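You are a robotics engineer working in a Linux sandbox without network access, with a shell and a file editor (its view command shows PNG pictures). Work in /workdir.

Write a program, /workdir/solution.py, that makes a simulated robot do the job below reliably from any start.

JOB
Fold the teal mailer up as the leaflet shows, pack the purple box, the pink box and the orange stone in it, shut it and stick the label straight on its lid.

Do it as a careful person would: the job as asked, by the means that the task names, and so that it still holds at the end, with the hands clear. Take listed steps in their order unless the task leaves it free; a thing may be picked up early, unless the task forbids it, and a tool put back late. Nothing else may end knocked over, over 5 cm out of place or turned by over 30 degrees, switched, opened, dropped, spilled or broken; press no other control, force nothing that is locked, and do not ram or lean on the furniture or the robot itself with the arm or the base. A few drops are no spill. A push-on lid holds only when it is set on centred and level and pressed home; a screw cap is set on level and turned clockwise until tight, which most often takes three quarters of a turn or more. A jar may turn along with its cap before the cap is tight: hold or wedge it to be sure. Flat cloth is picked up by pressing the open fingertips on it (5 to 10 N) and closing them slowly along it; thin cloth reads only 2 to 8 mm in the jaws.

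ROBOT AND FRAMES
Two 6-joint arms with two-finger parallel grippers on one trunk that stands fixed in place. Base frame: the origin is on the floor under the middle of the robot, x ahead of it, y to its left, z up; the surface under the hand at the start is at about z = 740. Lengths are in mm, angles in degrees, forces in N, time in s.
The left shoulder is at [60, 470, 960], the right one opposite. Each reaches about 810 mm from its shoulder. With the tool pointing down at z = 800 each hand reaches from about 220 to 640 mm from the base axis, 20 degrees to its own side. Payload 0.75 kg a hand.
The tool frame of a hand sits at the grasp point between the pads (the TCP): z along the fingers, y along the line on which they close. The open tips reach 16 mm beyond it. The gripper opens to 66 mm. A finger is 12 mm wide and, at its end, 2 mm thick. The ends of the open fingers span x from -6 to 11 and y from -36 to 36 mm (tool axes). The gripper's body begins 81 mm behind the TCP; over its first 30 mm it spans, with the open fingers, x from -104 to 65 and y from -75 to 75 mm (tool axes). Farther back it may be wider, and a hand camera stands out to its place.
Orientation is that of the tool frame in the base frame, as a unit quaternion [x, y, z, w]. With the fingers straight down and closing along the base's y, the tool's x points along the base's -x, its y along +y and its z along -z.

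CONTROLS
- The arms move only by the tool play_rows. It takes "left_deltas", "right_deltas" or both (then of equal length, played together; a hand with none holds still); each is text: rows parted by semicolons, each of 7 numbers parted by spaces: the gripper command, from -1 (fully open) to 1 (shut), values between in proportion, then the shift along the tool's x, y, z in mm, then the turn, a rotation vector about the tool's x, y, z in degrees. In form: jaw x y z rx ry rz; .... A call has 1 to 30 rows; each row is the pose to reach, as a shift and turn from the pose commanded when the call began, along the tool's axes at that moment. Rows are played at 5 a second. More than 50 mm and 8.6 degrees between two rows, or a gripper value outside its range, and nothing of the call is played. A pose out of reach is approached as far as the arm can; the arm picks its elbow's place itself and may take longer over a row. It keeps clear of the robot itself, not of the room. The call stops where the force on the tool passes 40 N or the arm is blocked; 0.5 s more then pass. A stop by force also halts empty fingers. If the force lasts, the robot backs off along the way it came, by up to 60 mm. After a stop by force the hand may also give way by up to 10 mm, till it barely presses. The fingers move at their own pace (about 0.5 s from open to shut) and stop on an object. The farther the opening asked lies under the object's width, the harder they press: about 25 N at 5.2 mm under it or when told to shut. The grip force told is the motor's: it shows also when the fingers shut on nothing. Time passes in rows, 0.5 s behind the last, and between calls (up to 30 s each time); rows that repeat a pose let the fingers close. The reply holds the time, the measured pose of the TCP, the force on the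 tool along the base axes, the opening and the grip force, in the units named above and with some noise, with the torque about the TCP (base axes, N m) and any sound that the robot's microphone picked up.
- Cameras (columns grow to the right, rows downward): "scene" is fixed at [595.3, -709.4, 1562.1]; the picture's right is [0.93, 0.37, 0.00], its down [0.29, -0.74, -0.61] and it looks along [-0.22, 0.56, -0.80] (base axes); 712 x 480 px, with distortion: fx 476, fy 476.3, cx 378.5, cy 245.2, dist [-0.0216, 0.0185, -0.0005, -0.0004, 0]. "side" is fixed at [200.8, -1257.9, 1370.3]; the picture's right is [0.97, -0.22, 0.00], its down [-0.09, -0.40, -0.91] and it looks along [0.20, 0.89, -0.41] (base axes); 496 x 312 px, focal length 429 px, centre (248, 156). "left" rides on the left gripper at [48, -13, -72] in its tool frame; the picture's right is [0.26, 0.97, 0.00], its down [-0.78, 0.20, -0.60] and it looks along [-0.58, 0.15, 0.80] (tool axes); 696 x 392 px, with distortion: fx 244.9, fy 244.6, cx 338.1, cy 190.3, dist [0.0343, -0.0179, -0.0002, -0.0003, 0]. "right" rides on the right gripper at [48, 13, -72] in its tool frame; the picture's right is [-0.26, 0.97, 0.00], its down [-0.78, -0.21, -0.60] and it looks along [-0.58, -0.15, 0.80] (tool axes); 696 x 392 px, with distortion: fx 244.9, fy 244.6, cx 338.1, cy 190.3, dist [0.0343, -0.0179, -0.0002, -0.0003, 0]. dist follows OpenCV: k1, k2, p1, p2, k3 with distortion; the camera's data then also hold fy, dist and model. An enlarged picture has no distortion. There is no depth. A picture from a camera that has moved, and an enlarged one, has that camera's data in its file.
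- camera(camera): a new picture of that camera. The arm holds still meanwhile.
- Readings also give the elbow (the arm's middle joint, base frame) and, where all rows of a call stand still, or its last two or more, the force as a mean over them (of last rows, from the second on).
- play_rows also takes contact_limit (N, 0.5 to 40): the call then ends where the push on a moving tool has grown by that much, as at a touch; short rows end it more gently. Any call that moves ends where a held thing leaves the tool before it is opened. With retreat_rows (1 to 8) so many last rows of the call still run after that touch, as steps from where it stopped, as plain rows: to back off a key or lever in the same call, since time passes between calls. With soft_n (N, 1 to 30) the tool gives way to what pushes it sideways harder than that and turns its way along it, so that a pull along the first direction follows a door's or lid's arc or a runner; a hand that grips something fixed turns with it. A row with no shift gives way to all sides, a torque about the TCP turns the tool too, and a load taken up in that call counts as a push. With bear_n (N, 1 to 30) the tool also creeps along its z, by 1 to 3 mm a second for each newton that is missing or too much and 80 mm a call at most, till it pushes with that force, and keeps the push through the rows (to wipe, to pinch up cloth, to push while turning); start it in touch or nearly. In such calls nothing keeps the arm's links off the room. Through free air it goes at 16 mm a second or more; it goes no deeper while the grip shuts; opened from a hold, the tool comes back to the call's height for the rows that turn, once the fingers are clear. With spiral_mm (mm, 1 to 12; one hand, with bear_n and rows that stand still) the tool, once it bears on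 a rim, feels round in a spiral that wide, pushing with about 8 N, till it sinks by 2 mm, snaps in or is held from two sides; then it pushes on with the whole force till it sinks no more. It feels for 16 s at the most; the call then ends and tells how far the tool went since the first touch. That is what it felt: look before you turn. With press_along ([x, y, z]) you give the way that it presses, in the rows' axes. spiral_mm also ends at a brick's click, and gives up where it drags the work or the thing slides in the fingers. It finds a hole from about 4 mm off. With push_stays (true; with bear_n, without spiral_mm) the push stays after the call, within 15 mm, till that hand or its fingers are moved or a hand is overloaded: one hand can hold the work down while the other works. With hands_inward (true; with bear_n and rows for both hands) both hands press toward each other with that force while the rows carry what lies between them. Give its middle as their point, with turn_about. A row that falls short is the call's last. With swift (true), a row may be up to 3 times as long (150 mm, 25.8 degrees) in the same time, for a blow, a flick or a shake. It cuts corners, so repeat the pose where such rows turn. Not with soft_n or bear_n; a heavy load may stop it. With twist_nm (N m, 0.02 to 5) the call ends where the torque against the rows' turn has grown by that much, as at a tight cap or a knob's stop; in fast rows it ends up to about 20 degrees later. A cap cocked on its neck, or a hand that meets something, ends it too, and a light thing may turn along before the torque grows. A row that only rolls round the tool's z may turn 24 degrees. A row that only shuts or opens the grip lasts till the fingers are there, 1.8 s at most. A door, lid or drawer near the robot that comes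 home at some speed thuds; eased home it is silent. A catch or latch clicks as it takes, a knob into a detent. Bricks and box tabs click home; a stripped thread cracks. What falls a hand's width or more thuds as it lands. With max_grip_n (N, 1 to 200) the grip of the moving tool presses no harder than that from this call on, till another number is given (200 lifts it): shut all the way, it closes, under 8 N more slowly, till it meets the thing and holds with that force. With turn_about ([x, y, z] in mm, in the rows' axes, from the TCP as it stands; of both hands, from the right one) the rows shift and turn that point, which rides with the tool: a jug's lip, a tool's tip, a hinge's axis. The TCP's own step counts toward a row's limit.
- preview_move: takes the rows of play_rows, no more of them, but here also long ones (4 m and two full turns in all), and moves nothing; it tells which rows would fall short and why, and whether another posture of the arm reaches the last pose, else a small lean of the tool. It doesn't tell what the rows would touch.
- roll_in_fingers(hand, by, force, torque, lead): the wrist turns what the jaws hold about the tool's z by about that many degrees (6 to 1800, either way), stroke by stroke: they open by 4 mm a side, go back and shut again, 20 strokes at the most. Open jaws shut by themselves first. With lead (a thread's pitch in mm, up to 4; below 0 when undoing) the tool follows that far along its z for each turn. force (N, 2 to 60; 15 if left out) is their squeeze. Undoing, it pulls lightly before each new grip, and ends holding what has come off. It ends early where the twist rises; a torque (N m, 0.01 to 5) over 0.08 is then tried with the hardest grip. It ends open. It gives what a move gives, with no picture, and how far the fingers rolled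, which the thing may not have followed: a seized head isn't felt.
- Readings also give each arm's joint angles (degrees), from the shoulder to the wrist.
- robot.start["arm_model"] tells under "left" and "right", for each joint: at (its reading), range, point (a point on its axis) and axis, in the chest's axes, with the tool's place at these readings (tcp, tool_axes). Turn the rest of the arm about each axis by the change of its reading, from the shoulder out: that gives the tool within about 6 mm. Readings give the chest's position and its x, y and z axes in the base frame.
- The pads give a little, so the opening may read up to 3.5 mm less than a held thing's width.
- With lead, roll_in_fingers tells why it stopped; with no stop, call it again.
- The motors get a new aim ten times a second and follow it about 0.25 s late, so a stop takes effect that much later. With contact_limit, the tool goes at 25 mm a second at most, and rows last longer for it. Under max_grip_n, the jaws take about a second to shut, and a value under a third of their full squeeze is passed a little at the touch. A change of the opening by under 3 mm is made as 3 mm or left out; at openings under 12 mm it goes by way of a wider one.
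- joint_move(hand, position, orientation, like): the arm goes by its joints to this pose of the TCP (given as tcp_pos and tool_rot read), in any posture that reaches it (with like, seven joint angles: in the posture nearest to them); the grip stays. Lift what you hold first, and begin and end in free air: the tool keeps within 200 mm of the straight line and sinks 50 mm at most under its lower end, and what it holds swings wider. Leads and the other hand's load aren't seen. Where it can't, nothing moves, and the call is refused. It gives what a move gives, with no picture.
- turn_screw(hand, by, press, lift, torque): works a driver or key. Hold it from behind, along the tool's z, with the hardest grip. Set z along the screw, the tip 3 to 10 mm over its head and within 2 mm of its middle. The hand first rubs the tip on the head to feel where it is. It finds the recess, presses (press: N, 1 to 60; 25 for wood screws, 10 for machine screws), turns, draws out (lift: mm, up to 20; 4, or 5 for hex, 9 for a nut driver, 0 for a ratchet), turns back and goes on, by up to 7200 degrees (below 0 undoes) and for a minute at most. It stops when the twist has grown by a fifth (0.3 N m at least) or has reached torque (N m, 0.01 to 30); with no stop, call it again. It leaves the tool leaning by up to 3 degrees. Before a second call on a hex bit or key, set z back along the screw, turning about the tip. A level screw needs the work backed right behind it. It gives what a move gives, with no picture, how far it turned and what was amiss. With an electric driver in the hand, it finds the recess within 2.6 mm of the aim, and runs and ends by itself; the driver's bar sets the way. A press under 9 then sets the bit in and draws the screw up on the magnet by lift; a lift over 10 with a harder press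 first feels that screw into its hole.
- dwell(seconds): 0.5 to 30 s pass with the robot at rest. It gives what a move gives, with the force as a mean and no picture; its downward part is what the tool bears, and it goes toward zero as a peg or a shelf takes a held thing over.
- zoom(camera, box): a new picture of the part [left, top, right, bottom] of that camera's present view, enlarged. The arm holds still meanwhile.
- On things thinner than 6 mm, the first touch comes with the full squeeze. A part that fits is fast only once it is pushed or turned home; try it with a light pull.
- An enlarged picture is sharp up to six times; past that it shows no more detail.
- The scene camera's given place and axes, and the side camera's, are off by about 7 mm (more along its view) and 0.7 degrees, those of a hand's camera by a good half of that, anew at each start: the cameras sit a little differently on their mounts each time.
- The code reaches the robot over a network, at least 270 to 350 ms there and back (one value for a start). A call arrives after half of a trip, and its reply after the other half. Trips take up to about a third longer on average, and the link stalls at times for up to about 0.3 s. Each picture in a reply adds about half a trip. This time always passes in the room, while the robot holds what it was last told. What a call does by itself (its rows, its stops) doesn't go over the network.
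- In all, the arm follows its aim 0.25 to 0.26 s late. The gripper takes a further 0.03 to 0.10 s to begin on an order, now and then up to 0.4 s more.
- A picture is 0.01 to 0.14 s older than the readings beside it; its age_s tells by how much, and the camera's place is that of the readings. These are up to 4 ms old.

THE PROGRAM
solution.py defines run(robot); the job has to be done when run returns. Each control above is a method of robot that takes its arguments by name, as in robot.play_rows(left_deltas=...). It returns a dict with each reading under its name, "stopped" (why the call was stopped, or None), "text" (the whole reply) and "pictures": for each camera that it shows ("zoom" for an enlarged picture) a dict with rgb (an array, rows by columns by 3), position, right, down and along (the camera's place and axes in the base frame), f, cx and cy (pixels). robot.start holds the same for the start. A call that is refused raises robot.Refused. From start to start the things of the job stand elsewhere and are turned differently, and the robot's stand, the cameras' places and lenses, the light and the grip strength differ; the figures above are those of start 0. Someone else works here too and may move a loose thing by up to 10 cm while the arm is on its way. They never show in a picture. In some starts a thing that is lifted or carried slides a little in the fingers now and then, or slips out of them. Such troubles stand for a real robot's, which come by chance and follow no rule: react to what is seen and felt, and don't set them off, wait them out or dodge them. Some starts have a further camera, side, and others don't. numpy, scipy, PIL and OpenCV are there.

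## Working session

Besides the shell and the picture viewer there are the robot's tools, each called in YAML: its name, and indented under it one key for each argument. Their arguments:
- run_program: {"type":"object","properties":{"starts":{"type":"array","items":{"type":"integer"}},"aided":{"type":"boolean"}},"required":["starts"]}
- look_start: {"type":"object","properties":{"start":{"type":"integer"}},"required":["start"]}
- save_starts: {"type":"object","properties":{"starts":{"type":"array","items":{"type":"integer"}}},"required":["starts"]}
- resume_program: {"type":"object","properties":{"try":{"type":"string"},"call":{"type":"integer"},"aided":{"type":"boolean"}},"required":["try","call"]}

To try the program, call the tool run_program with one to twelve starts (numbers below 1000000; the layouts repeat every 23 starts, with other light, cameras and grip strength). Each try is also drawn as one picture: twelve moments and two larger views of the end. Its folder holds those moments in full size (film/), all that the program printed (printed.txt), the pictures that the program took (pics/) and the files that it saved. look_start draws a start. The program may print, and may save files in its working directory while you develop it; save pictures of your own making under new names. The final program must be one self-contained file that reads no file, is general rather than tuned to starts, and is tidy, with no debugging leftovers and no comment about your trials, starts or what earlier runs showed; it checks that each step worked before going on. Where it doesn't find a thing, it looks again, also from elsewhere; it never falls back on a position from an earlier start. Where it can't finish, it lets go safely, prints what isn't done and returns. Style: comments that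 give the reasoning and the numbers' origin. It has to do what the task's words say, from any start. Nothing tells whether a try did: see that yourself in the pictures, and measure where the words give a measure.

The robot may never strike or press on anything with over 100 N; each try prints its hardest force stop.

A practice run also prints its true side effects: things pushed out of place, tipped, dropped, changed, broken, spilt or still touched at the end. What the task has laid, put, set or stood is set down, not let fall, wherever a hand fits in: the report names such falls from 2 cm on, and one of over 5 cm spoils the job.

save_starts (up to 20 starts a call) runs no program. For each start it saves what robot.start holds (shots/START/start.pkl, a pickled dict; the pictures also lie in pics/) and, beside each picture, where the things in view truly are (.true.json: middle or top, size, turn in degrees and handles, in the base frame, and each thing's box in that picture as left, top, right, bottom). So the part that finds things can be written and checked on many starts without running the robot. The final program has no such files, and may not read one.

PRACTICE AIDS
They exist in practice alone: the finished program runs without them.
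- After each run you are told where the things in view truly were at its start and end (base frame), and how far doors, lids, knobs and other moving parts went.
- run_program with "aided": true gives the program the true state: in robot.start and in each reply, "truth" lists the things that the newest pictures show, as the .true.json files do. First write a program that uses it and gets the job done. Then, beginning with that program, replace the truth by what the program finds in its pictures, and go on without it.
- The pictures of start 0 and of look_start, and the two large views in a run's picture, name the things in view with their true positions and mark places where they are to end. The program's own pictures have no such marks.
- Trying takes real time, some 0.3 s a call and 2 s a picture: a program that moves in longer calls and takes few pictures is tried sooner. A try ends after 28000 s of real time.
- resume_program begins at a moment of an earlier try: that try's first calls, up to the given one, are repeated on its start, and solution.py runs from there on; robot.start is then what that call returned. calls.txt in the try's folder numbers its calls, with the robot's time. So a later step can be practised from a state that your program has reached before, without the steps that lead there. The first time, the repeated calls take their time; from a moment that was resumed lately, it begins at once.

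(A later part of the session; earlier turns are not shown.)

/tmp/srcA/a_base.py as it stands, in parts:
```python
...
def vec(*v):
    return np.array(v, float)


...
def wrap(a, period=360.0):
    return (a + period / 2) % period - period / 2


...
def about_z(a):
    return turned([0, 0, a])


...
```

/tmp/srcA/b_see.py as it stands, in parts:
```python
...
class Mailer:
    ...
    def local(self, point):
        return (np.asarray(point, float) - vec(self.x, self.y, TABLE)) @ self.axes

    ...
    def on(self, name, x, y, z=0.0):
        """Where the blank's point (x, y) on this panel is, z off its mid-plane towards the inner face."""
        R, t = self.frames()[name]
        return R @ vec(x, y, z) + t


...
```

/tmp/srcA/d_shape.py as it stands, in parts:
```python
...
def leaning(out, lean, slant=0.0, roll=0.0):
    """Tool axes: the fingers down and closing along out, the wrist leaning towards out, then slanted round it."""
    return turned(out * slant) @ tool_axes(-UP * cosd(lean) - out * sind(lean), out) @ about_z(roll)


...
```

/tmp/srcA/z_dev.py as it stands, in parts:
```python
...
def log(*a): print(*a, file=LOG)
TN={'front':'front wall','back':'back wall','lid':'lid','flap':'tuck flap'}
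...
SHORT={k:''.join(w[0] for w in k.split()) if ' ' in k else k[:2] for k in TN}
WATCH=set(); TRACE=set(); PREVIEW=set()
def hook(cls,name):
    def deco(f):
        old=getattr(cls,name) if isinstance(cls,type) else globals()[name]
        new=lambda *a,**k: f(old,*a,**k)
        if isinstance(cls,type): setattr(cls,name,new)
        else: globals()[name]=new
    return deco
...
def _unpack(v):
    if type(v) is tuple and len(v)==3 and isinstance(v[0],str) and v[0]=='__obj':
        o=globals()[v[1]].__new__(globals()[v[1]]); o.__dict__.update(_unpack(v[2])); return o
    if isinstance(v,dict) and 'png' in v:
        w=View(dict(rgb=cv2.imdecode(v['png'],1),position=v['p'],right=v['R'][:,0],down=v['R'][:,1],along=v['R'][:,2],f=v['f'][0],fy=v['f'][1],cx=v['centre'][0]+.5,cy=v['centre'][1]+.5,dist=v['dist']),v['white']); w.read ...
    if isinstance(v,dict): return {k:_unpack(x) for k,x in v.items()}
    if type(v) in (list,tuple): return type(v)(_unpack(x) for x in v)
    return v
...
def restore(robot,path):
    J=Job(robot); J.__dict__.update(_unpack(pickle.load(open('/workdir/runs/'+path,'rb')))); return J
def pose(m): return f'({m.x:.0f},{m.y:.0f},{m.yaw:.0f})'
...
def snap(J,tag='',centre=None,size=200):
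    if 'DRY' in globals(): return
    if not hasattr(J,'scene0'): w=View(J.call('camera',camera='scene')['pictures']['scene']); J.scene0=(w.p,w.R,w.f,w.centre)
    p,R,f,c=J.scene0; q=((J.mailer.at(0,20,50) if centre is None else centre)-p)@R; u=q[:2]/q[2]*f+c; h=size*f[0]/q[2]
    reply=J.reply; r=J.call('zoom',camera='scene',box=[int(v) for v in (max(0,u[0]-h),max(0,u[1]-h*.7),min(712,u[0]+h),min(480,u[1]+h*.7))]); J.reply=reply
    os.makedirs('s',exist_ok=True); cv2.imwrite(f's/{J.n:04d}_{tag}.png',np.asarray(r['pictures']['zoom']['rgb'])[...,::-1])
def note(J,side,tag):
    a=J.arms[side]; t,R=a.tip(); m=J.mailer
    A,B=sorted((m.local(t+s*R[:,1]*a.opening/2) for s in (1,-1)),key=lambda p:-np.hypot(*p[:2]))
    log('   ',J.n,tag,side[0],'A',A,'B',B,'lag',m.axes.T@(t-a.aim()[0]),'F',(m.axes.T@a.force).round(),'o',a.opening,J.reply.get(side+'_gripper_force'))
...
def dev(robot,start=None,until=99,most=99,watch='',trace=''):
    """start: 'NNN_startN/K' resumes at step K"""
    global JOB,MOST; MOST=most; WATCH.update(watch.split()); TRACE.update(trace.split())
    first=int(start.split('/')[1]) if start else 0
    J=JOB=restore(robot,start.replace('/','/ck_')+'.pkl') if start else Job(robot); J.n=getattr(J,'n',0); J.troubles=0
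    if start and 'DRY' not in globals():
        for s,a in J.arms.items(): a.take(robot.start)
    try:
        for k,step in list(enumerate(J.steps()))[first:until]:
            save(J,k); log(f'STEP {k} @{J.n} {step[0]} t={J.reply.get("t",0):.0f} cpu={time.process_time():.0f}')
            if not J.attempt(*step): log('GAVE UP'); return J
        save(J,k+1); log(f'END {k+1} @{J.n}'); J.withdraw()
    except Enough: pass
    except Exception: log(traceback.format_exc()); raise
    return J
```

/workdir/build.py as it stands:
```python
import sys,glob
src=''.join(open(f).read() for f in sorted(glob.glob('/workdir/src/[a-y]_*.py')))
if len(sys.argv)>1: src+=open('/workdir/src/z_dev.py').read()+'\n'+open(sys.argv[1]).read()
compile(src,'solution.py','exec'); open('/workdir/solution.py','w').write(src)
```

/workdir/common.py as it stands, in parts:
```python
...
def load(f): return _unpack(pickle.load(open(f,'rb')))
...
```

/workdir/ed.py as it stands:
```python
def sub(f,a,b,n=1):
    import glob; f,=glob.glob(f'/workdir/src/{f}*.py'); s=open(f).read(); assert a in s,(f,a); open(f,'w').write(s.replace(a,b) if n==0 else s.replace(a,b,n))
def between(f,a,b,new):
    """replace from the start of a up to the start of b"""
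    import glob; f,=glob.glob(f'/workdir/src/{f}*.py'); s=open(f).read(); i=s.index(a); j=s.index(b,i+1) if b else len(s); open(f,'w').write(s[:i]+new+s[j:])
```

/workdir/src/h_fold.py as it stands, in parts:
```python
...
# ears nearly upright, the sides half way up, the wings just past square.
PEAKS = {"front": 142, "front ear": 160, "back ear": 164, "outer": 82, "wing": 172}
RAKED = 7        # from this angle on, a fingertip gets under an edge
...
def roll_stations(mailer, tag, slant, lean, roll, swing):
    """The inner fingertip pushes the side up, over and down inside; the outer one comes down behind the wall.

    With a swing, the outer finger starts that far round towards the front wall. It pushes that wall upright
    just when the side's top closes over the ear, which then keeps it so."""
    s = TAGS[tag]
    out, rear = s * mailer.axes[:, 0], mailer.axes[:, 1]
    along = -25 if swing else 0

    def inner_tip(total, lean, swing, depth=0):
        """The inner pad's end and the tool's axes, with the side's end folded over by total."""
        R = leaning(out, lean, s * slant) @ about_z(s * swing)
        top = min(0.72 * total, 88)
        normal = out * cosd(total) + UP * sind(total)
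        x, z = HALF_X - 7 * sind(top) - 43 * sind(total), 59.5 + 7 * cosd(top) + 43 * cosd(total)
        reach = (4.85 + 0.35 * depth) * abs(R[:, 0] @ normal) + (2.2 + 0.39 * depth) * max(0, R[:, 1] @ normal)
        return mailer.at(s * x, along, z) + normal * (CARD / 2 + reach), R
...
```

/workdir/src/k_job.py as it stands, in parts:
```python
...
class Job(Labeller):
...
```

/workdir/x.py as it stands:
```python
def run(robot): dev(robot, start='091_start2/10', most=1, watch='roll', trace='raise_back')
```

resume_program:
  try: "091_start2"
  call: 241
  aided: true

```text
start 2: the program crashed; ended at 651 s after 0 calls; force stops 0; side effects: none; picture: runs/095_start2/film.png
truly, at the start (base frame, mm): teal mailer middle [399.0, 59.0, 741.0], turned -20.0 degrees; purple box middle [297.0, 378.0, 748.0], turned 162.0 degrees; teal mailer inside top [400.0, 63.0, 743.0], turned -20.0 degrees; pink box middle [260.0, -95.0, 748.0], turned 17.0 degrees; orange stone middle [294.0, -320.0, 749.0], turned 62.0 degrees; label middle [442.0, -296.0, 815.0], turned -88.0 degrees; teal mailer left outer wall middle [284.0, 102.0, 741.0], turned to -0.0 degrees (shut 90.0, open 0.0); teal mailer left back ear middle [320.0, 174.0, 741.0], turned to 0.0 degrees (shut 90.0, open 0.0); teal mailer left wall top middle [253.0, 113.0, 741.0], turned to 0.0 degrees (shut 90.0, open 0.0); teal mailer back wall middle [427.0, 136.0, 741.0], turned to -0.0 degrees (shut 90.0, open 0.0); teal mailer left front ear middle [265.0, 23.0, 741.0], turned to -0.0 degrees (shut 90.0, open 0.0); teal mailer left inner wall middle [224.0, 124.0, 741.0], turned to 0.0 degrees (shut 90.0, open 0.0); teal mailer front wall middle [371.0, -17.0, 741.0], turned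 to -0.0 degrees (shut 90.0, open 0.0); teal mailer left lid wing middle [358.0, 247.0, 741.0], turned to 0.0 degrees (shut 90.0, open 0.0); teal mailer lid middle [454.0, 211.0, 741.0], turned to -0.0 degrees (shut 90.0, open 0.0); teal mailer right front ear middle [477.0, -55.0, 741.0], turned to -0.0 degrees (shut 90.0, open 0.0)
truly, at the end (base frame, mm): teal mailer middle [382.0, 117.0, 742.0], turned -102.0 degrees; purple box middle [575.0, 384.0, 748.0], turned 179.0 degrees; teal mailer inside top [386.0, 117.0, 743.0], turned -102.0 degrees; pink box middle [269.0, -436.0, 748.0], turned 0.0 degrees; orange stone middle [294.0, -320.0, 749.0], turned 62.0 degrees; label middle [442.0, -296.0, 815.0], turned -88.0 degrees; teal mailer right inner wall middle [347.0, -48.0, 796.0], turned to 1.4 degrees (shut 90.0, open 0.0); teal mailer right wall top middle [353.0, -24.0, 776.0], turned to 1.4 degrees (shut 90.0, open 0.0); teal mailer right front ear middle [322.0, 36.0, 776.0], turned to 84.8 degrees (shut 90.0, open 0.0); teal mailer left front ear middle [360.0, 214.0, 776.0], turned to 88.9 degrees (shut 90.0, open 0.0); teal mailer right outer wall middle [358.0, 3.0, 758.0], turned to 34.4 degrees (shut 90.0, open 0.0); teal mailer front wall middle [320.0, 130.0, 768.0], turned to 68.0 degrees (shut 90.0, open 0.0); teal mailer left inner wall middle [416.0, 283.0, 796.0], turned to 1.4 degrees (shut 90.0, open 0.0); teal mailer left wall top middle [411.0, 258.0, 777.0], turned to 1.3 degrees (shut 90.0, open 0.0); teal mailer left outer wall middle [406.0, 232.0, 758.0], turned to 35.1 degrees (shut 90.0, open 0.0); teal mailer right back ear middle [441.0, 11.0, 764.0], turned to 83.5 degrees (shut 90.0, open 0.0)
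truly, parts that move: teal mailer left outer wall turns from 90 (shut) to 0 (open) degrees: -0 at the start, -1.4 to 75.2 on the way, 35.1 at the end; teal mailer left back ear turns from 90 (shut) to 0 (open) degrees: 0 at the start, 0 to 165.2 on the way, 85.7 at the end; teal mailer left wall top turns from 90 (shut) to 0 (open) degrees: 0 at the start, 0 to 7.5 on the way, 1.3 at the end; teal mailer back wall turns from 90 (shut) to 0 (open) degrees: -0 at the start, -0.9 to 5.2 on the way, 0 at the end; teal mailer left front ear turns from 90 (shut) to 0 (open) degrees: -0 at the start, -0 to 169.7 on the way, 88.9 at the end; teal mailer left inner wall turns from 90 (shut) to 0 (open) degrees: 0 at the start, 0 to 6.7 on the way, 1.4 at the end; teal mailer front wall turns from 90 (shut) to 0 (open) degrees: -0 at the start, -0 to 133.1 on the way, 68 at the end; teal mailer left lid wing turns from 90 (shut) to 0 (open) degrees: 0 at the start, 0 to 0.3 on the way, 0.3 at the end
0', most=1, watch='roll', trace='raise_back')
                    ~~~^^^^^^^^^^^^^^^^^^^^^^^^^^^^^^^^^^^^^^^^^^^^^^^^^^^^^^^^^^^^^^^^^^^^^^^^
  File "solution.py", line 2606, in dev
    if not J.attempt(*step): log('GAVE UP'); return J
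           ~~~~~~~~~^^^^^^^
  File "solution.py", line 2430, in attempt
    step()
    ~~~~^^
  File "solution.py", line 2076, in build_tray
    first, = self.staged(lambda mailer: cheapest(self.plan_tray(mailer, side) for side in SIDES), "raise the walls", 75)
             ~~~~~~~~~~~^^^^^^^^^^^^^^^^^^^^^^^^^^^^^^^^^^^^^^^^^^^^^^^^^^^^^^^^^^^^^^^^^^^^^^^^^^^^^^^^^^^^^^^^^^^^^^^^
  File "solution.py", line 2462, in <lambda>
    new=lambda *a,**k: f(old,*a,**k)
                       ~^^^^^^^^^^^^
  File "solution.py", line 2578, in _
    try: return old(J,p,purpose,*a)
                ~~~^^^^^^^^^^^^^^^^
  File "solution.py", line 1640, in staged
    found = plan(self.mailer)
  File "solution.py", line 2575, in p
    r=plan(m)
  File "solution.py", line 2076, in <lambda>
    first, = self.staged(lambda mailer: cheapest(self.plan_tray(mailer, side) for side in SIDES), "raise the walls", 75)
                                        ~~~~~~~~^^^^^^^^^^^^^^^^^^^^^^^^^^^^^^^^^^^^^^^^^^^^^^^^
  File "solution.py", line 1061, in cheapest
    return min(plans, key=lambda plan: plan[0], default=(np.inf, None, None, None))
  File "solution.py", line 2076, in <genexpr>
    first, = self.staged(lambda mailer: cheapest(self.plan_tray(mailer, side) for side in SIDES), "raise the walls", 75)
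                                                 ~~~~~~~~~~~~~~^^^^^^^^^^^^^^
  File "solution.py", line 2001, in plan_tray
    cost, stations = self.plan_raise(mailer, side, held)
                     ~~~~~~~~~~~~~~~^^^^^^^^^^^^^^^^^^^^
  File "solution.py", line 1988, in plan_raise
    return self.best(side, raise_ways(mailer, TAG_OF[side]), self.around(side, [*branch("back"), *GOODS], [mailer], list(others)))
           ~~~~~~~~~^^^^^^^^^^^^^^^^^^^^^^^^^^^^^^^^^^^^^^^^^^^^^^^^^^^^^^^^^^^^^^^^^^^^^^^^^^^^^^^^^^^^^^^^^^^^^^^^^^^^^^^^^^^^^^
  File "solution.py", line 1125, in best
    return (self.rank(side, ways, around, 1, wanted) or [(np.inf, None)])[0]
            ~~~~~~~~~^^^^^^^^^^^^^^^^^^^^^^^^^^^^^^^
  File "solution.py", line 1109, in rank
    cost += 50 * sum(np.abs(q - stop).max(1).min() < 8 for stop in arm.stops)
                                                                   ^^^^^^^^^
AttributeError: 'Arm' object has no attribute 'stops'
```

```bash
cd /workdir && W=260 ./L 3 600
```

```text
/workdir/runs/095_start2
STEP 10 @241 raising the walls and rolling the sides t=650 cpu=1
    241 plan raise the walls
Traceback (most recent call last):
  File "solution.py", line 2606, in dev
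    if not J.attempt(*step): log('GAVE UP'); return J
           ~~~~~~~~~^^^^^^^
  File "solution.py", line 2430, in attempt
    step()
    ~~~~^^
  File "solution.py", line 2076, in build_tray
    first, = self.staged(lambda mailer: cheapest(self.plan_tray(mailer, side) for side in SIDES), "raise the walls", 75)
             ~~~~~~~~~~~^^^^^^^^^^^^^^^^^^^^^^^^^^^^^^^^^^^^^^^^^^^^^^^^^^^^^^^^^^^^^^^^^^^^^^^^^^^^^^^^^^^^^^^^^^^^^^^^
  File "solution.py", line 2462, in <lambda>
    new=lambda *a,**k: f(old,*a,**k)
                       ~^^^^^^^^^^^^
  File "solution.py", line 2578, in _
    try: return old(J,p,purpose,*a)
                ~~~^^^^^^^^^^^^^^^^
  File "solution.py", line 1640, in staged
    found = plan(self.mailer)
  File "solution.py", line 2575, in p
    r=plan(m)
  File "solution.py", line 2076, in <lambda>
    first, = self.staged(lambda mailer: cheapest(self.plan_tray(mailer, side) for side in SIDES), "raise the walls", 75)
                                        ~~~~~~~~^^^^^^^^^^^^^^^^^^^^^^^^^^^^^^^^^^^^^^^^^^^^^^^^
  File "solution.py", line 1061, in cheapest
    return min(plans, key=lambda plan: plan[0], default=(np.inf, None, None, None))
  File "solution.py", line 2076, in <genexpr>
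    first, = self.staged(lambda mailer: cheapest(self.plan_tray(mailer, side) for side in SIDES), "raise the walls", 75)
                                                 ~~~~~~~~~~~~~~^^^^^^^^^^^^^^
  File "solution.py", line 2001, in plan_tray
    cost, stations = self.plan_raise(mailer, side, held)
                     ~~~~~~~~~~~~~~~^^^^^^^^^^^^^^^^^^^^
  File "solution.py", line 1988, in plan_raise
    return self.best(side, raise_ways(mailer, TAG_OF[side]), self.around(side, [*branch("back"), *GOODS], [mailer], list(others)))
           ~~~~~~~~~^^^^^^^^^^^^^^^^^^^^^^^^^^^^^^^^^^^^^^^^^^^^^^^^^^^^^^^^^^^^^^^^^^^^^^^^^^^^^^^^^^^^^^^^^^^^^^^^^^^^^^^^^^^^^^
  File "solution.py", line 1125, in best
    return (self.rank(side, ways, around, 1, wanted) or [(np.inf, None)])[0]
            ~~~~~~~~~^^^^^^^^^^^^^^^^^^^^^^^^^^^^^^^
  File "solution.py", line 1109, in rank
    cost += 50 * sum(np.abs(q - stop).max(1).min() < 8 for stop in arm.stops)
                                                                   ^^^^^^^^^
AttributeError: 'Arm' object has no attribute 'stops'

            ~~~~~~~~~^^^^^^^^^^^^^^^^^^^^^^^^^^^^^^^
  File "solution.py", line 1109, in rank
    cost += 50 * sum(np.abs(q - stop).max(1).min() < 8 for stop in arm.stops)
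                                                                   ^^^^^^^^^
AttributeError: 'Arm' object has no attribute 'stops'
```

```bash
cd /workdir && cat > /tmp/e.py <<'E'
from ed import *
sub('z_',"J=Job(robot); J.__dict__.update(_unpack(pickle.load(open('/workdir/runs/'+path,'rb')))); return J","""J=Job(robot); fresh=J.arms; J.__dict__.update(_unpack(pickle.load(open('/workdir/runs/'+path,'rb'))))
    for s,a in J.arms.items(): a.__dict__.update({k:v for k,v in fresh[s].__dict__.items() if k not in a.__dict__})
    return J""")
sub('z_',"except Exception: log(traceback.format_exc()); raise","except Exception as e: log('CRASH Error',repr(e),[f'{f.name}:{f.lineno}' for f in traceback.extract_tb(e.__traceback__)][-7:],traceback.extract_tb(e.__traceback__)[-1].line)")
E
PYTHONPATH=. python3 /tmp/e.py; python3 build.py x.py
```

```text
(no output)
```

resume_program:
  try: "091_start2"
  call: 241
  aided: true

```text
start 2: the program ran to its end; ended at 753 s after 26 calls; force stops 1, the hardest at 47 N; side effects: parcel right back ear is still touched; parcel left inner is still touched; picture: runs/096_start2/film.png
truly, at the start (base frame, mm): teal mailer middle [399.0, 59.0, 741.0], turned -20.0 degrees; purple box middle [297.0, 378.0, 748.0], turned 162.0 degrees; teal mailer inside top [400.0, 63.0, 743.0], turned -20.0 degrees; pink box middle [260.0, -95.0, 748.0], turned 17.0 degrees; orange stone middle [294.0, -320.0, 749.0], turned 62.0 degrees; label middle [442.0, -296.0, 815.0], turned -88.0 degrees; teal mailer left outer wall middle [284.0, 102.0, 741.0], turned to -0.0 degrees (shut 90.0, open 0.0); teal mailer left back ear middle [320.0, 174.0, 741.0], turned to 0.0 degrees (shut 90.0, open 0.0); teal mailer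 left wall top middle [253.0, 113.0, 741.0], turned to 0.0 degrees (shut 90.0, open 0.0); teal mailer back wall middle [427.0, 136.0, 741.0], turned to -0.0 degrees (shut 90.0, open 0.0); teal mailer left front ear middle [265.0, 23.0, 741.0], turned to -0.0 degrees (shut 90.0, open 0.0); teal mailer left inner wall middle [224.0, 124.0, 741.0], turned to 0.0 degrees (shut 90.0, open 0.0); teal mailer front wall middle [371.0, -17.0, 741.0], turned to -0.0 degrees (shut 90.0, open 0.0); teal mailer left lid wing middle [358.0, 247.0, 741.0], turned to 0.0 degrees (shut 90.0, open 0.0); teal mailer lid middle [454.0, 211.0, 741.0], turned to -0.0 degrees (shut 90.0, open 0.0); teal mailer right front ear middle [477.0, -55.0, 741.0], turned to -0.0 degrees (shut 90.0, open 0.0)
truly, at the end (base frame, mm): teal mailer middle [382.0, 114.0, 742.0], turned -102.0 degrees; purple box middle [575.0, 384.0, 748.0], turned 179.0 degrees; teal mailer inside top [386.0, 113.0, 743.0], turned -102.0 degrees; pink box middle [269.0, -436.0, 748.0], turned 0.0 degrees; orange stone middle [294.0, -320.0, 749.0], turned 62.0 degrees; label middle [442.0, -296.0, 815.0], turned -88.0 degrees; teal mailer right back ear middle [395.0, 19.0, 771.0], turned to 88.9 degrees (shut 90.0, open 0.0); teal mailer right outer wall middle [358.0, -1.0, 758.0], turned to 33.2 degrees (shut 90.0, open 0.0); teal mailer left inner wall middle [394.0, 173.0, 814.0], turned to 11.5 degrees (shut 90.0, open 0.0); teal mailer left front ear middle [360.0, 207.0, 775.0], turned to 97.1 degrees (shut 90.0, open 0.0); teal mailer right wall top middle [353.0, -28.0, 775.0], turned to 1.2 degrees (shut 90.0, open 0.0); teal mailer left wall top middle [400.0, 202.0, 802.0], turned to 56.8 degrees (shut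 90.0, open 0.0); teal mailer right front ear middle [324.0, 32.0, 775.0], turned to 84.7 degrees (shut 90.0, open 0.0); teal mailer right lid wing middle [419.0, 1.0, 851.0], turned to 0.7 degrees (shut 90.0, open 0.0); teal mailer left outer wall middle [401.0, 205.0, 771.0], turned to 90.4 degrees (shut 90.0, open 0.0); teal mailer right inner wall middle [348.0, -53.0, 794.0], turned to 1.3 degrees (shut 90.0, open 0.0)
truly, parts that move: teal mailer left outer wall turns from 90 (shut) to 0 (open) degrees: -0 at the start, -0 to 90.4 on the way, 90.4 at the end; teal mailer left back ear turns from 90 (shut) to 0 (open) degrees: 0 at the start, 0 to 91.9 on the way, 85.7 at the end; teal mailer left wall top turns from 90 (shut) to 0 (open) degrees: 0 at the start, 0 to 56.8 on the way, 56.8 at the end; teal mailer back wall turns from 90 (shut) to 0 (open) degrees: -0 at the start, -0 to 86.9 on the way, 86.1 at the end; teal mailer left front ear turns from 90 (shut) to 0 (open) degrees: -0 at the start, -0 to 97.2 on the way, 97.1 at the end; teal mailer left inner wall turns from 90 (shut) to 0 (open) degrees: 0 at the start, 0 to 13.6 on the way, 11.5 at the end; teal mailer front wall turns from 90 (shut) to 0 (open) degrees: -0 at the start, -0 to 68 on the way, 67.6 at the end; teal mailer left lid wing turns from 90 (shut) to 0 (open) degrees: 0 at the start, 0 to 0.3 on the way, 0.3 at the end
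While raising the walls and rolling the sides: the left arm stopped short: stopped in row 5 (left hand): the force on the tool passed its limit at 47 N (the readings are from after the stop); the commanded pose is now the measured one.
```

```bash
cd /workdir && W=260 ./L 3 600
```

```text
/workdir/runs/096_start2
STEP 10 @241 raising the walls and rolling the sides t=650 cpu=0
    241 plan raise the walls 117l
    246 raise_back12 l A [-94.2  66.8  47.5] B [-92.3  66.7  47.5] lag [-1.6  2.9  3. ] F [ 2.  4. -0.] o 1.9 32.8
    248 loc (387,122,-100) d1 e(4.7,5.1,-0.2) 253:0.85 ba47/45 feR79/85 beR88/84
    255 raise_back12 r A [94.4 33.6 41.5] B [92.5 33.5 41.5] lag [0.8 3.2 2.6] F [ 2. -0.  3.] o 1.9 33.5
    258 loc (387,118,-101) d4 e(4.6,3.4,1.3) 254:0.81 ba85/86 beL91/86 feR79/85
    260 roll8 l A [-222.3  -41.5   39.9] B [-212.4  -25.3   46.6] lag [-1.6 -0.4  0.4] F [-0.  1.  3.] o 20.1 0.1
         {'ba': 86, 'oL': 34, 'feR': 85, 'beR': 89, 'oR': 33}
  ! 264 stopped in row 5 (left hand): the force on the tool passed its limit at 47 N (the readings are from after the stop); the commanded pose is now the measured one None 
    266 roll9 l A [-83.7 -72.6  58.1] B [-52.1 -19.4  81.3] lag [-0.1  0.2  0.3] F [-1. -1.  1.] o 66.1 0.0
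  TROUBLE 266 the left arm stopped short: stopped in row 5 (left hand): the force on the tool passed its limit at 47 N (the readings are from after the stop); the commanded pose is now the measured one ['build_tray', 'roll', 'go', 'play', 'send']
While raising the walls and rolling the sides: the left arm stopped short: stopped in row 5 (left hand): the force on the tool passed its limit at 47 N (the readings are from after the stop); the commanded pose is now the measured one.
```

View /workdir/m.png

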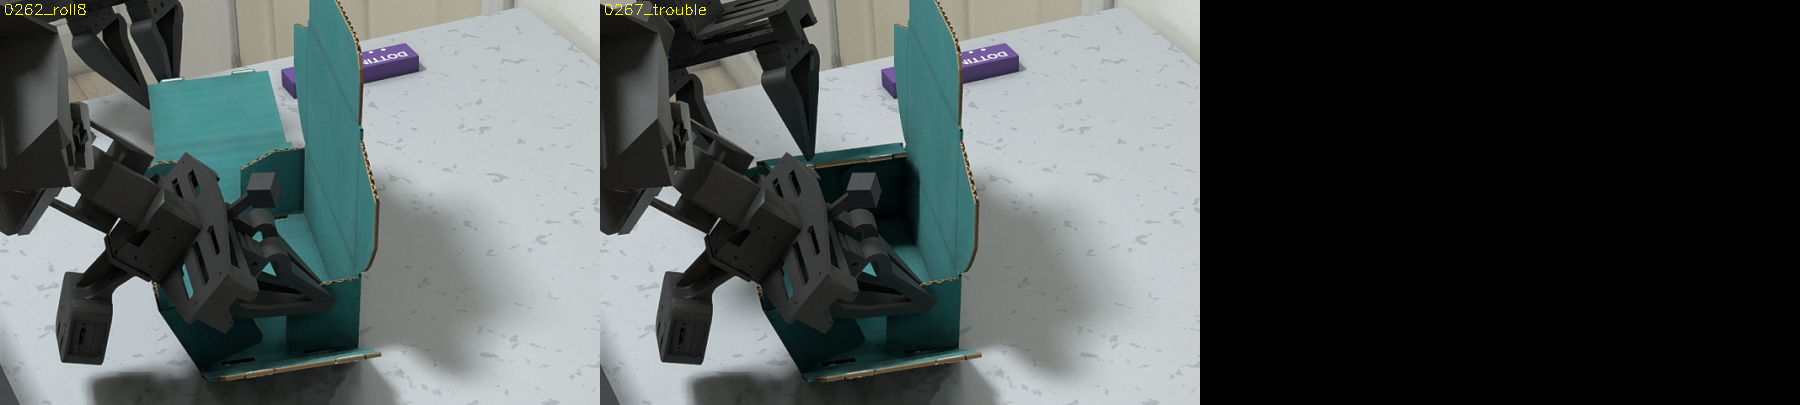

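```bash
cd /workdir && cat > /tmp/e2.py <<'E'
from ed import *
sub('h_','''    along = -25 if swing else 0
''','''    # On its way down the outer finger has to pass the front wall's brim, by 12 mm.
    brim = mailer.local(mailer.on("front", 0, -110))[1]
    along = np.clip(brim - 12 - 66 * (leaning(out, lean, s * slant) @ about_z(s * swing))[:, 1] @ rear, -43, -25) if swing else 0
''')
sub('h_','"front": 142,','"front": 150,')
E
PYTHONPATH=. python3 /tmp/e2.py; grep -n '"front"' src/b_see.py | head -4; cat > x.py <<'E'
def run(robot): dev(robot, start='091_start2/10', most=1, watch='roll', trace='raise_back')
E
python3 build.py x.py
```

```text
84:        "front": ("floor", (0, -HALF_Y), (0, -1), mirrored([(0, -100), (7, -103), (10, -110), (91, -110), (91, -HALF_Y)])),
92:                ("front ear", "front", 90.0, [(x, -y) for x, y in ear]),
```

resume_program:
  try: "091_start2"
  call: 241
  aided: true

```text
start 2: the program ran to its end; ended at 765 s after 32 calls; force stops 0; side effects: parcel front is still touched; parcel left front ear is still touched; parcel right back ear is still touched; picture: runs/097_start2/film.png
truly, at the start (base frame, mm): teal mailer middle [399.0, 59.0, 741.0], turned -20.0 degrees; purple box middle [297.0, 378.0, 748.0], turned 162.0 degrees; teal mailer inside top [400.0, 63.0, 743.0], turned -20.0 degrees; pink box middle [260.0, -95.0, 748.0], turned 17.0 degrees; orange stone middle [294.0, -320.0, 749.0], turned 62.0 degrees; label middle [442.0, -296.0, 815.0], turned -88.0 degrees; teal mailer left outer wall middle [284.0, 102.0, 741.0], turned to -0.0 degrees (shut 90.0, open 0.0); teal mailer left back ear middle [320.0, 174.0, 741.0], turned to 0.0 degrees (shut 90.0, open 0.0); teal mailer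 left wall top middle [253.0, 113.0, 741.0], turned to 0.0 degrees (shut 90.0, open 0.0); teal mailer back wall middle [427.0, 136.0, 741.0], turned to -0.0 degrees (shut 90.0, open 0.0); teal mailer left front ear middle [265.0, 23.0, 741.0], turned to -0.0 degrees (shut 90.0, open 0.0); teal mailer left inner wall middle [224.0, 124.0, 741.0], turned to 0.0 degrees (shut 90.0, open 0.0); teal mailer front wall middle [371.0, -17.0, 741.0], turned to -0.0 degrees (shut 90.0, open 0.0); teal mailer left lid wing middle [358.0, 247.0, 741.0], turned to 0.0 degrees (shut 90.0, open 0.0); teal mailer lid middle [454.0, 211.0, 741.0], turned to -0.0 degrees (shut 90.0, open 0.0); teal mailer right front ear middle [477.0, -55.0, 741.0], turned to -0.0 degrees (shut 90.0, open 0.0)
truly, at the end (base frame, mm): teal mailer middle [397.0, 112.0, 741.0], turned -107.0 degrees; purple box middle [575.0, 384.0, 748.0], turned 179.0 degrees; teal mailer inside top [400.0, 110.0, 743.0], turned -107.0 degrees; pink box middle [269.0, -436.0, 748.0], turned 0.0 degrees; orange stone middle [294.0, -320.0, 749.0], turned 62.0 degrees; label middle [442.0, -296.0, 815.0], turned -88.0 degrees; teal mailer left front ear middle [376.0, 213.0, 777.0], turned to 86.4 degrees (shut 90.0, open 0.0); teal mailer right back ear middle [399.0, 15.0, 769.0], turned to 85.1 degrees (shut 90.0, open 0.0); teal mailer right outer wall middle [363.0, -2.0, 757.0], turned to 31.1 degrees (shut 90.0, open 0.0); teal mailer right wall top middle [355.0, -28.0, 773.0], turned to 1.2 degrees (shut 90.0, open 0.0); teal mailer left outer wall middle [429.0, 220.0, 763.0], turned to 47.2 degrees (shut 90.0, open 0.0); teal mailer right front ear middle [324.0, 37.0, 777.0], turned to 84.5 degrees (shut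 90.0, open 0.0); teal mailer right lid wing middle [417.0, -2.0, 851.0], turned to 0.7 degrees (shut 90.0, open 0.0); teal mailer left wall top middle [435.0, 239.0, 788.0], turned to 30.9 degrees (shut 90.0, open 0.0); teal mailer right inner wall middle [347.0, -54.0, 791.0], turned to 1.2 degrees (shut 90.0, open 0.0); teal mailer left inner wall middle [433.0, 235.0, 819.0], turned to 22.1 degrees (shut 90.0, open 0.0)
truly, parts that move: teal mailer left outer wall turns from 90 (shut) to 0 (open) degrees: -0 at the start, -0 to 47.6 on the way, 47.2 at the end; teal mailer left back ear turns from 90 (shut) to 0 (open) degrees: 0 at the start, 0 to 92 on the way, 85.7 at the end; teal mailer left wall top turns from 90 (shut) to 0 (open) degrees: 0 at the start, 0 to 51 on the way, 30.9 at the end; teal mailer back wall turns from 90 (shut) to 0 (open) degrees: -0 at the start, -0 to 86.1 on the way, 85.6 at the end; teal mailer left front ear turns from 90 (shut) to 0 (open) degrees: -0 at the start, -0 to 120.8 on the way, 86.4 at the end; teal mailer left inner wall turns from 90 (shut) to 0 (open) degrees: 0 at the start, 0 to 22.1 on the way, 22.1 at the end; teal mailer front wall turns from 90 (shut) to 0 (open) degrees: -0 at the start, -0 to 68 on the way, 50.5 at the end; teal mailer left lid wing turns from 90 (shut) to 0 (open) degrees: 0 at the start, 0 to 0.3 on the way, 0.3 at the end
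While raising the walls and rolling the sides: the left side has not closed over the ears.
```

```bash
cd /workdir && W=230 ./L 5 380
```

```text
/workdir/runs/097_start2
STEP 10 @241 raising the walls and rolling the sides t=650 cpu=1
    241 plan raise the walls 120l
    247 raise_back12 l A [-94.5  67.1  47.7] B [-92.6  67.1  47.8] lag [-1.8  3.2  3.2] F [ 2.  5. -1.] o 1.9 32.9
    249 loc (388,123,-100) d2 e(3.6,5.6,0.5) 240:0.83 ba48/45 beR88/84
    256 raise_back12 r A [94.4 34.2 41.6] B [92.5 34.1 41.6] lag [0.8 3.9 2.6] F [1. 1. 4.] o 1.9 33.4
    259 loc (385,120,-101) d4 e(4.0,3.7,0.4) 228:0.87 ba84/86 beL91/86 feR79/85
    261 roll8 l A [-221.   -50.6   40.1] B [-211.3  -34.4   46.9] lag [-0.6 -0.   0.3] F [0. 1. 3.] o 20.1 0.1
         {'ba': 86, 'feR': 85, 'beR': 89, 'oR': 33}
    265 roll9 l A [-109.4  -26.1   20.8] B [-84.4 -25.4  22.7] lag [-13.8   8.5   3.1] F [-7. -1.  8.] o 25.1 4.9
         {'fr': 50, 'feL': 117, 'oL': 48, 'tL': 31, 'feR': 85, 'beR': 79, 'oR': 31}
    267 roll11 l A [-98.8 -26.9  20.4] B [-96.9 -26.9  20.6] lag [-4.1 13.4  9.1] F [-1.  6. 13.] o 1.9 33.1
         {'feL': 82, 'oL': 47, 'tL': 31, 'iL': 22, 'feR': 84, 'beR': 84, 'oR': 31}
    269 roll11 l A [-97.  -31.1  20. ] B [-94.7 -31.1  20.3] lag [-2.1  9.6  9. ] F [1. 6. 4.] o 2.3 33.2
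         {'feL': 82, 'oL': 47, 'tL': 31, 'iL': 22, 'feR': 84, 'beR': 85, 'oR': 31}
    271 roll11 l A [-98.2 -31.8  20.3] B [-95.2 -31.8  20.1] lag [-3.5  8.1  8.5] F [-8. -5. 17.] o 3.0 32.7
         {'feL': 86, 'oL': 47, 'tL': 31, 'iL': 22, 'feR': 84, 'beR': 85, 'oR': 31}
  TROUBLE 272 the left side has not closed over the ears ['build_tray', 'roll']
While raising the walls and rolling the sides: the left side has not closed over the ears.
```

View /workdir/m.png

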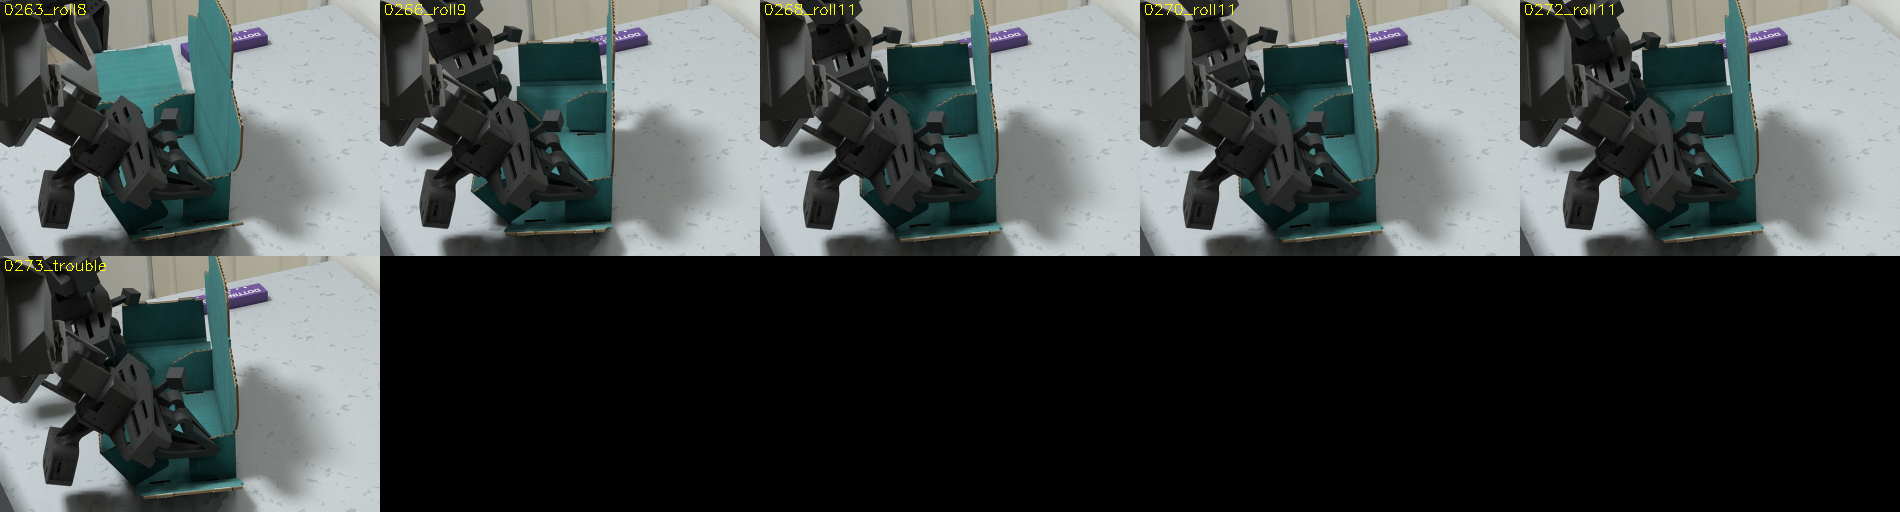

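```bash
cd /workdir && cat > /tmp/e2.py <<'E'
from ed import *
between('z_',"@hook(Rig,'go')","FITS=[]","""SPLIT=set()
def true_tray(J):
    t=getattr(J,'truth',{}).get('teal mailer')
    return f"tray{J.mailer.local(vec(*t['centre']))[:2].round()}{wrap(t['yaw']-J.mailer.yaw):.1f}" if t and t['n']==J.n else ''
@hook(Rig,'go')
def _(old,J,side,stations,*a,**k):
    fr=sys._getframe(2); name=fr.f_code.co_name; tag=f'{name}{fr.f_lineno-fr.f_code.co_firstlineno}'
    for part in [[s] for s in stations] if tag in SPLIT else [stations]:
        try: old(J,side,part,*a,**k)
        finally:
            if name in WATCH or name in TRACE: note(J,side,tag)
        if name in WATCH: snap(J,tag); T=getattr(J,'truth',{}); log('        ',true_tray(J),*[f"{SHORT[k]}{T[v]['now']:.0f}" for k,v in TN.items() if v in T and T[v]['n']==J.n and abs(T[v].get('now',0))>3])
""")
E
PYTHONPATH=. python3 /tmp/e2.py; cat > x.py <<'E'
def run(robot): SPLIT.add('roll9'); dev(robot, start='091_start2/10', most=1, watch='roll')
E
python3 build.py x.py
```

```text
(no output)
```

resume_program:
  try: "091_start2"
  call: 241
  aided: true

```text
start 2: the program ran to its end; ended at 821 s after 81 calls; force stops 0; side effects: parcel left back ear is still touched; parcel right side is still touched; parcel right inner is still touched; picture: runs/098_start2/film.png
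truly, at the start (base frame, mm): teal mailer middle [399.0, 59.0, 741.0], turned -20.0 degrees; purple box middle [297.0, 378.0, 748.0], turned 162.0 degrees; teal mailer inside top [400.0, 63.0, 743.0], turned -20.0 degrees; pink box middle [260.0, -95.0, 748.0], turned 17.0 degrees; orange stone middle [294.0, -320.0, 749.0], turned 62.0 degrees; label middle [442.0, -296.0, 815.0], turned -88.0 degrees; teal mailer left outer wall middle [284.0, 102.0, 741.0], turned to -0.0 degrees (shut 90.0, open 0.0); teal mailer left back ear middle [320.0, 174.0, 741.0], turned to 0.0 degrees (shut 90.0, open 0.0); teal mailer left wall top middle [253.0, 113.0, 741.0], turned to 0.0 degrees (shut 90.0, open 0.0); teal mailer back wall middle [427.0, 136.0, 741.0], turned to -0.0 degrees (shut 90.0, open 0.0); teal mailer left front ear middle [265.0, 23.0, 741.0], turned to -0.0 degrees (shut 90.0, open 0.0); teal mailer left inner wall middle [224.0, 124.0, 741.0], turned to 0.0 degrees (shut 90.0, open 0.0); teal mailer front wall middle [371.0, -17.0, 741.0], turned to -0.0 degrees (shut 90.0, open 0.0); teal mailer left lid wing middle [358.0, 247.0, 741.0], turned to 0.0 degrees (shut 90.0, open 0.0); teal mailer lid middle [454.0, 211.0, 741.0], turned to -0.0 degrees (shut 90.0, open 0.0); teal mailer right front ear middle [477.0, -55.0, 741.0], turned to -0.0 degrees (shut 90.0, open 0.0)
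truly, at the end (base frame, mm): teal mailer middle [388.0, 117.0, 741.0], turned -98.0 degrees; purple box middle [575.0, 384.0, 748.0], turned 179.0 degrees; teal mailer inside top [392.0, 116.0, 743.0], turned -98.0 degrees; pink box middle [269.0, -436.0, 748.0], turned 0.0 degrees; orange stone middle [294.0, -320.0, 749.0], turned 62.0 degrees; label middle [442.0, -296.0, 815.0], turned -88.0 degrees; teal mailer right front ear middle [334.0, 34.0, 776.0], turned to 89.5 degrees (shut 90.0, open 0.0); teal mailer left back ear middle [430.0, 203.0, 769.0], turned to 87.3 degrees (shut 90.0, open 0.0); teal mailer right inner wall middle [376.0, 35.0, 776.0], turned to 117.7 degrees (shut 90.0, open 0.0); teal mailer right outer wall middle [375.0, 25.0, 771.0], turned to 90.0 degrees (shut 90.0, open 0.0); teal mailer left outer wall middle [405.0, 233.0, 758.0], turned to 34.0 degrees (shut 90.0, open 0.0); teal mailer right wall top middle [375.0, 28.0, 802.0], turned to 52.0 degrees (shut 90.0, open 0.0); teal mailer left wall top middle [409.0, 260.0, 776.0], turned to 1.2 degrees (shut 90.0, open 0.0); teal mailer left front ear middle [360.0, 213.0, 776.0], turned to 88.8 degrees (shut 90.0, open 0.0); teal mailer left lid wing middle [452.0, 212.0, 851.0], turned to 0.3 degrees (shut 90.0, open 0.0); teal mailer right back ear middle [404.0, 24.0, 769.0], turned to 89.5 degrees (shut 90.0, open 0.0)
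truly, parts that move: teal mailer left outer wall turns from 90 (shut) to 0 (open) degrees: -0 at the start, -0 to 35.1 on the way, 34 at the end; teal mailer left back ear turns from 90 (shut) to 0 (open) degrees: 0 at the start, 0 to 91.7 on the way, 87.3 at the end; teal mailer left wall top turns from 90 (shut) to 0 (open) degrees: 0 at the start, 0 to 1.3 on the way, 1.2 at the end; teal mailer back wall turns from 90 (shut) to 0 (open) degrees: -0 at the start, -0 to 89.1 on the way, 89.1 at the end; teal mailer left front ear turns from 90 (shut) to 0 (open) degrees: -0 at the start, -0 to 88.9 on the way, 88.8 at the end; teal mailer left inner wall turns from 90 (shut) to 0 (open) degrees: 0 at the start, 0 to 1.4 on the way, 1.3 at the end; teal mailer front wall turns from 90 (shut) to 0 (open) degrees: -0 at the start, -0 to 75.6 on the way, 68 at the end; teal mailer left lid wing turns from 90 (shut) to 0 (open) degrees: 0 at the start, 0 to 0.3 on the way, 0.3 at the end
While raising the walls and rolling the sides: the right side has not closed over the ears.
```

```bash
cd /workdir && W=200 ./L 6 320
```

```text
/workdir/runs/098_start2
STEP 10 @241 raising the walls and rolling the sides t=650 cpu=1
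    241 plan raise the walls 120l
    248 loc (387,122,-100) d1 e(4.9,5.2,-0.2) 249:0.84 ba46/45 feR80/85 beR88/84
    257 loc (388,120,-100) d2 e(4.7,4.3,0.9) 261:0.78 ba74/74 beL91/86 feR80/85
    267 loc (389,122,-100) d2 e(4.7,4.7,0.1) 268:0.88 ba89/89 feR79/85 beR88/84
    269 roll8 r A [221.2 -48.9  39.8] B [211.3 -32.7  46.5] lag [0.5 0.1 0.5] F [0. 0. 2.] o 20.1 0.0
         tray[ 5. -4.]-0.1 ba89 feL89 beL88 oL34
    272 roll9 r A [206.8 -47.5  61.5] B [197.1 -31.3  68.2] lag [1.  1.5 0.8] F [-1. -0. -4.] o 20.1 0.1
         tray[ 5. -4.]-0.1 ba89 feL89 beL88 oL34
    274 roll9 r A [187.9 -47.6  79.1] B [178.2 -31.3  85.9] lag [1.2 1.4 0.7] F [ 7. -2.  3.] o 20.1 0.1
         tray[ 5. -3.]-0.1 ba89 feL89 beL88 oL34 feR85 tR3
    276 roll9 r A [164.2 -47.9  92.8] B [154.4 -31.7  99.6] lag [-0.1  1.1  1.1] F [ 6. -2.  2.] o 20.1 0.1
         tray[ 5. -3.]-0.1 ba89 feL89 beL88 oL34 feR85 tR6 iR6
    278 roll9 r A [140.3 -47.2  99.6] B [130.6 -31.  106.4] lag [ 0.7  1.8 -0.3] F [ 6. -1.  0.] o 20.1 0.1
         tray[ 5. -3.]-0.1 ba89 feL89 beL88 oL34 feR85 tR7 iR6
    280 roll9 r A [114.6 -47.4 102.6] B [104.9 -31.2 109.3] lag [ 1.   1.6 -0.2] F [ 6. -1.  1.] o 20.1 0.1
         tray[ 5. -3.]-0.1 ba89 feL89 beL88 oL34 feR86 tR7 iR6
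    282 roll9 r A [106.1 -65.3  93.5] B [ 84.5 -28.6 108.6] lag [ 1.7  4.  -0.1] F [ 8. -1.  0.] o 45.2 0.1
         tray[ 5. -3.]-0.1 ba89 feL89 beL88 oL34 feR90 tR11 iR9
    284 roll9 r A [ 99.2 -80.5  80.5] B [ 67.8 -27.  103.3] lag [1.3 5.6 1.4] F [ 7. -2.  1.] o 66.1 0.2
         tray[ 5. -4.]-0.1 feL89 beL89 oL34 feR92 oR90 tR25 iR14
    286 roll9 r A [ 85.7 -82.3  68. ] B [ 54.1 -28.7  90.2] lag [0.8 3.9 1.2] F [ 8. -2.  2.] o 66.1 0.0
         tray[ 4. -4.]-1.1 feL89 beL89 oL34 feR94 oR90 tR45 iR14
    288 roll9 r A [ 77.9 -82.3  53.3] B [ 46.6 -29.   75.5] lag [0.6 3.7 2.9] F [ 7. -1.  3.] o 65.7 0.1
         tray[ 4. -4.]-1.1 fr67 feL89 beL89 oL34 feR97 oR90 tR62 iR15
    290 roll9 r A [ 75.8 -82.2  38. ] B [ 44.2 -28.8  60.7] lag [-0.   3.9  4. ] F [ 7. -1.  4.] o 66.1 0.1
         tray[ 4. -4.]-1.1 fr67 feL89 beL89 oL34 feR99 oR90 tR66 iR32
    292 roll9 r A [ 56.6 -62.5  47. ] B [ 42.7 -40.   56.6] lag [-1.1 -7.   0. ] F [ 9. -2.  2.] o 28.1 0.9
         tray[7. 1.]1.9 fr76 feL89 beL86 oL34 feR92 tR59 iR44
    294 roll9 r A [ 57.4 -60.2  38.1] B [ 43.6 -37.7  47.7] lag [-2.4 -4.8  2.4] F [-1. -1.  2.] o 28.1 0.2
         tray[7. 1.]2.9 fr76 feL89 beL86 oL34 feR92 tR65 iR50
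    296 roll9 r A [ 76.6 -80.7  29. ] B [ 44.6 -27.6  51.9] lag [-1.5  5.2  6.4] F [-10.   3.  -1.] o 66.1 0.0
         tray[7. 1.]2.9 fr70 feL89 beL86 oL34 feR88 tR60 iR52
    298 roll9 r A [ 94.2 -69.   27. ] B [ 45.  -30.9  49.4] lag [-1.4  2.   4.7] F [-8.  2.  0.] o 66.1 0.1
         tray[7. 1.]2.9 fr70 feL89 beL86 oL34 feR89 oR86 tR60 iR53
    300 roll9 r A [105.7 -50.   28.1] B [ 45.  -31.9  47. ] lag [-1.7  0.9  3.1] F [-8.  3. -1.] o 66.1 0.0
         tray[7. 1.]2.9 fr68 feL89 beL86 oL34 feR88 oR86 tR63 iR51
    302 roll9 r A [102.3 -30.4  34.4] B [ 45.5 -33.4  46.3] lag [-0.7 -0.7  1.5] F [ 6. -2.  2.] o 58.1 0.1
         tray[7. 1.]2.9 fr68 feL89 beL86 oL34 feR88 oR86 tR63 iR53
    304 roll9 r A [ 98.  -28.8  30.6] B [ 52.  -30.9  38.2] lag [1.8 1.9 2.4] F [10. -3.  5.] o 46.7 2.6
         tray[6. 1.]2.9 fr68 feL89 beL86 oL34 feR96 oR90 tR57 iR69
  ! 306 stopped in row 1 (right hand): the held thing left the tool; the commanded pose is now the measured one None 
    310 roll9 r A [ 94.9 -28.9  27.6] B [ 56.8 -30.   32.6] lag [-0.1  2.6  4.3] F [ 9. -2.  5.] o 38.4 2.6
         tray[2. 3.]1.9 feL89 beL87 oL34 feR90 beR89 oR88 tR53 iR88
    312 roll9 r A [ 92.3 -29.1  26.8] B [ 62.5 -29.7  29.9] lag [-2.2  3.   7.1] F [ 9. -3.  6.] o 30.0 6.1
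         tray[0. 2.]1.9 feL89 beL88 oL34 feR89 beR89 oR89 tR47 iR102
    314 roll9 r A [ 91.7 -29.4  26.9] B [ 65.2 -29.8  29.2] lag [-4.6  3.   9.4] F [ 8. -1.  8.] o 26.6 15.5
         tray[0. 2.]1.9 feL89 beL88 oL34 feR89 beR89 oR89 tR44 iR109
    316 roll11 r A [ 96.  -31.5  27. ] B [ 71.4 -31.8  29.5] lag [-12.6   6.6  23.7] F [-8.  4.  4.] o 24.7 27.0
         tray[5. 0.]1.9 feL89 beL87 oL34 feR89 beR90 oR90 tR42 iR113
    318 roll11 r A [ 95.9 -31.4  27. ] B [ 75.2 -31.9  30.2] lag [-11.4   6.   24.1] F [-9.  3.  6.] o 20.9 27.3
         tray[5. 0.]1.9 feL89 beL87 oL34 feR89 beR90 oR90 tR44 iR115
    320 roll11 r A [ 95.9 -31.8  26.9] B [ 81.1 -31.6  26.1] lag [-6.4  7.5 22.1] F [10. -2. 19.] o 14.8 23.2
         tray[5. 0.]1.9 feL89 beL87 oL34 feR90 beR90 oR90 tR52 iR118
  TROUBLE 321 the right side has not closed over the ears ['build_tray', 'roll']
While raising the walls and rolling the sides: the right side has not closed over the ears.
```

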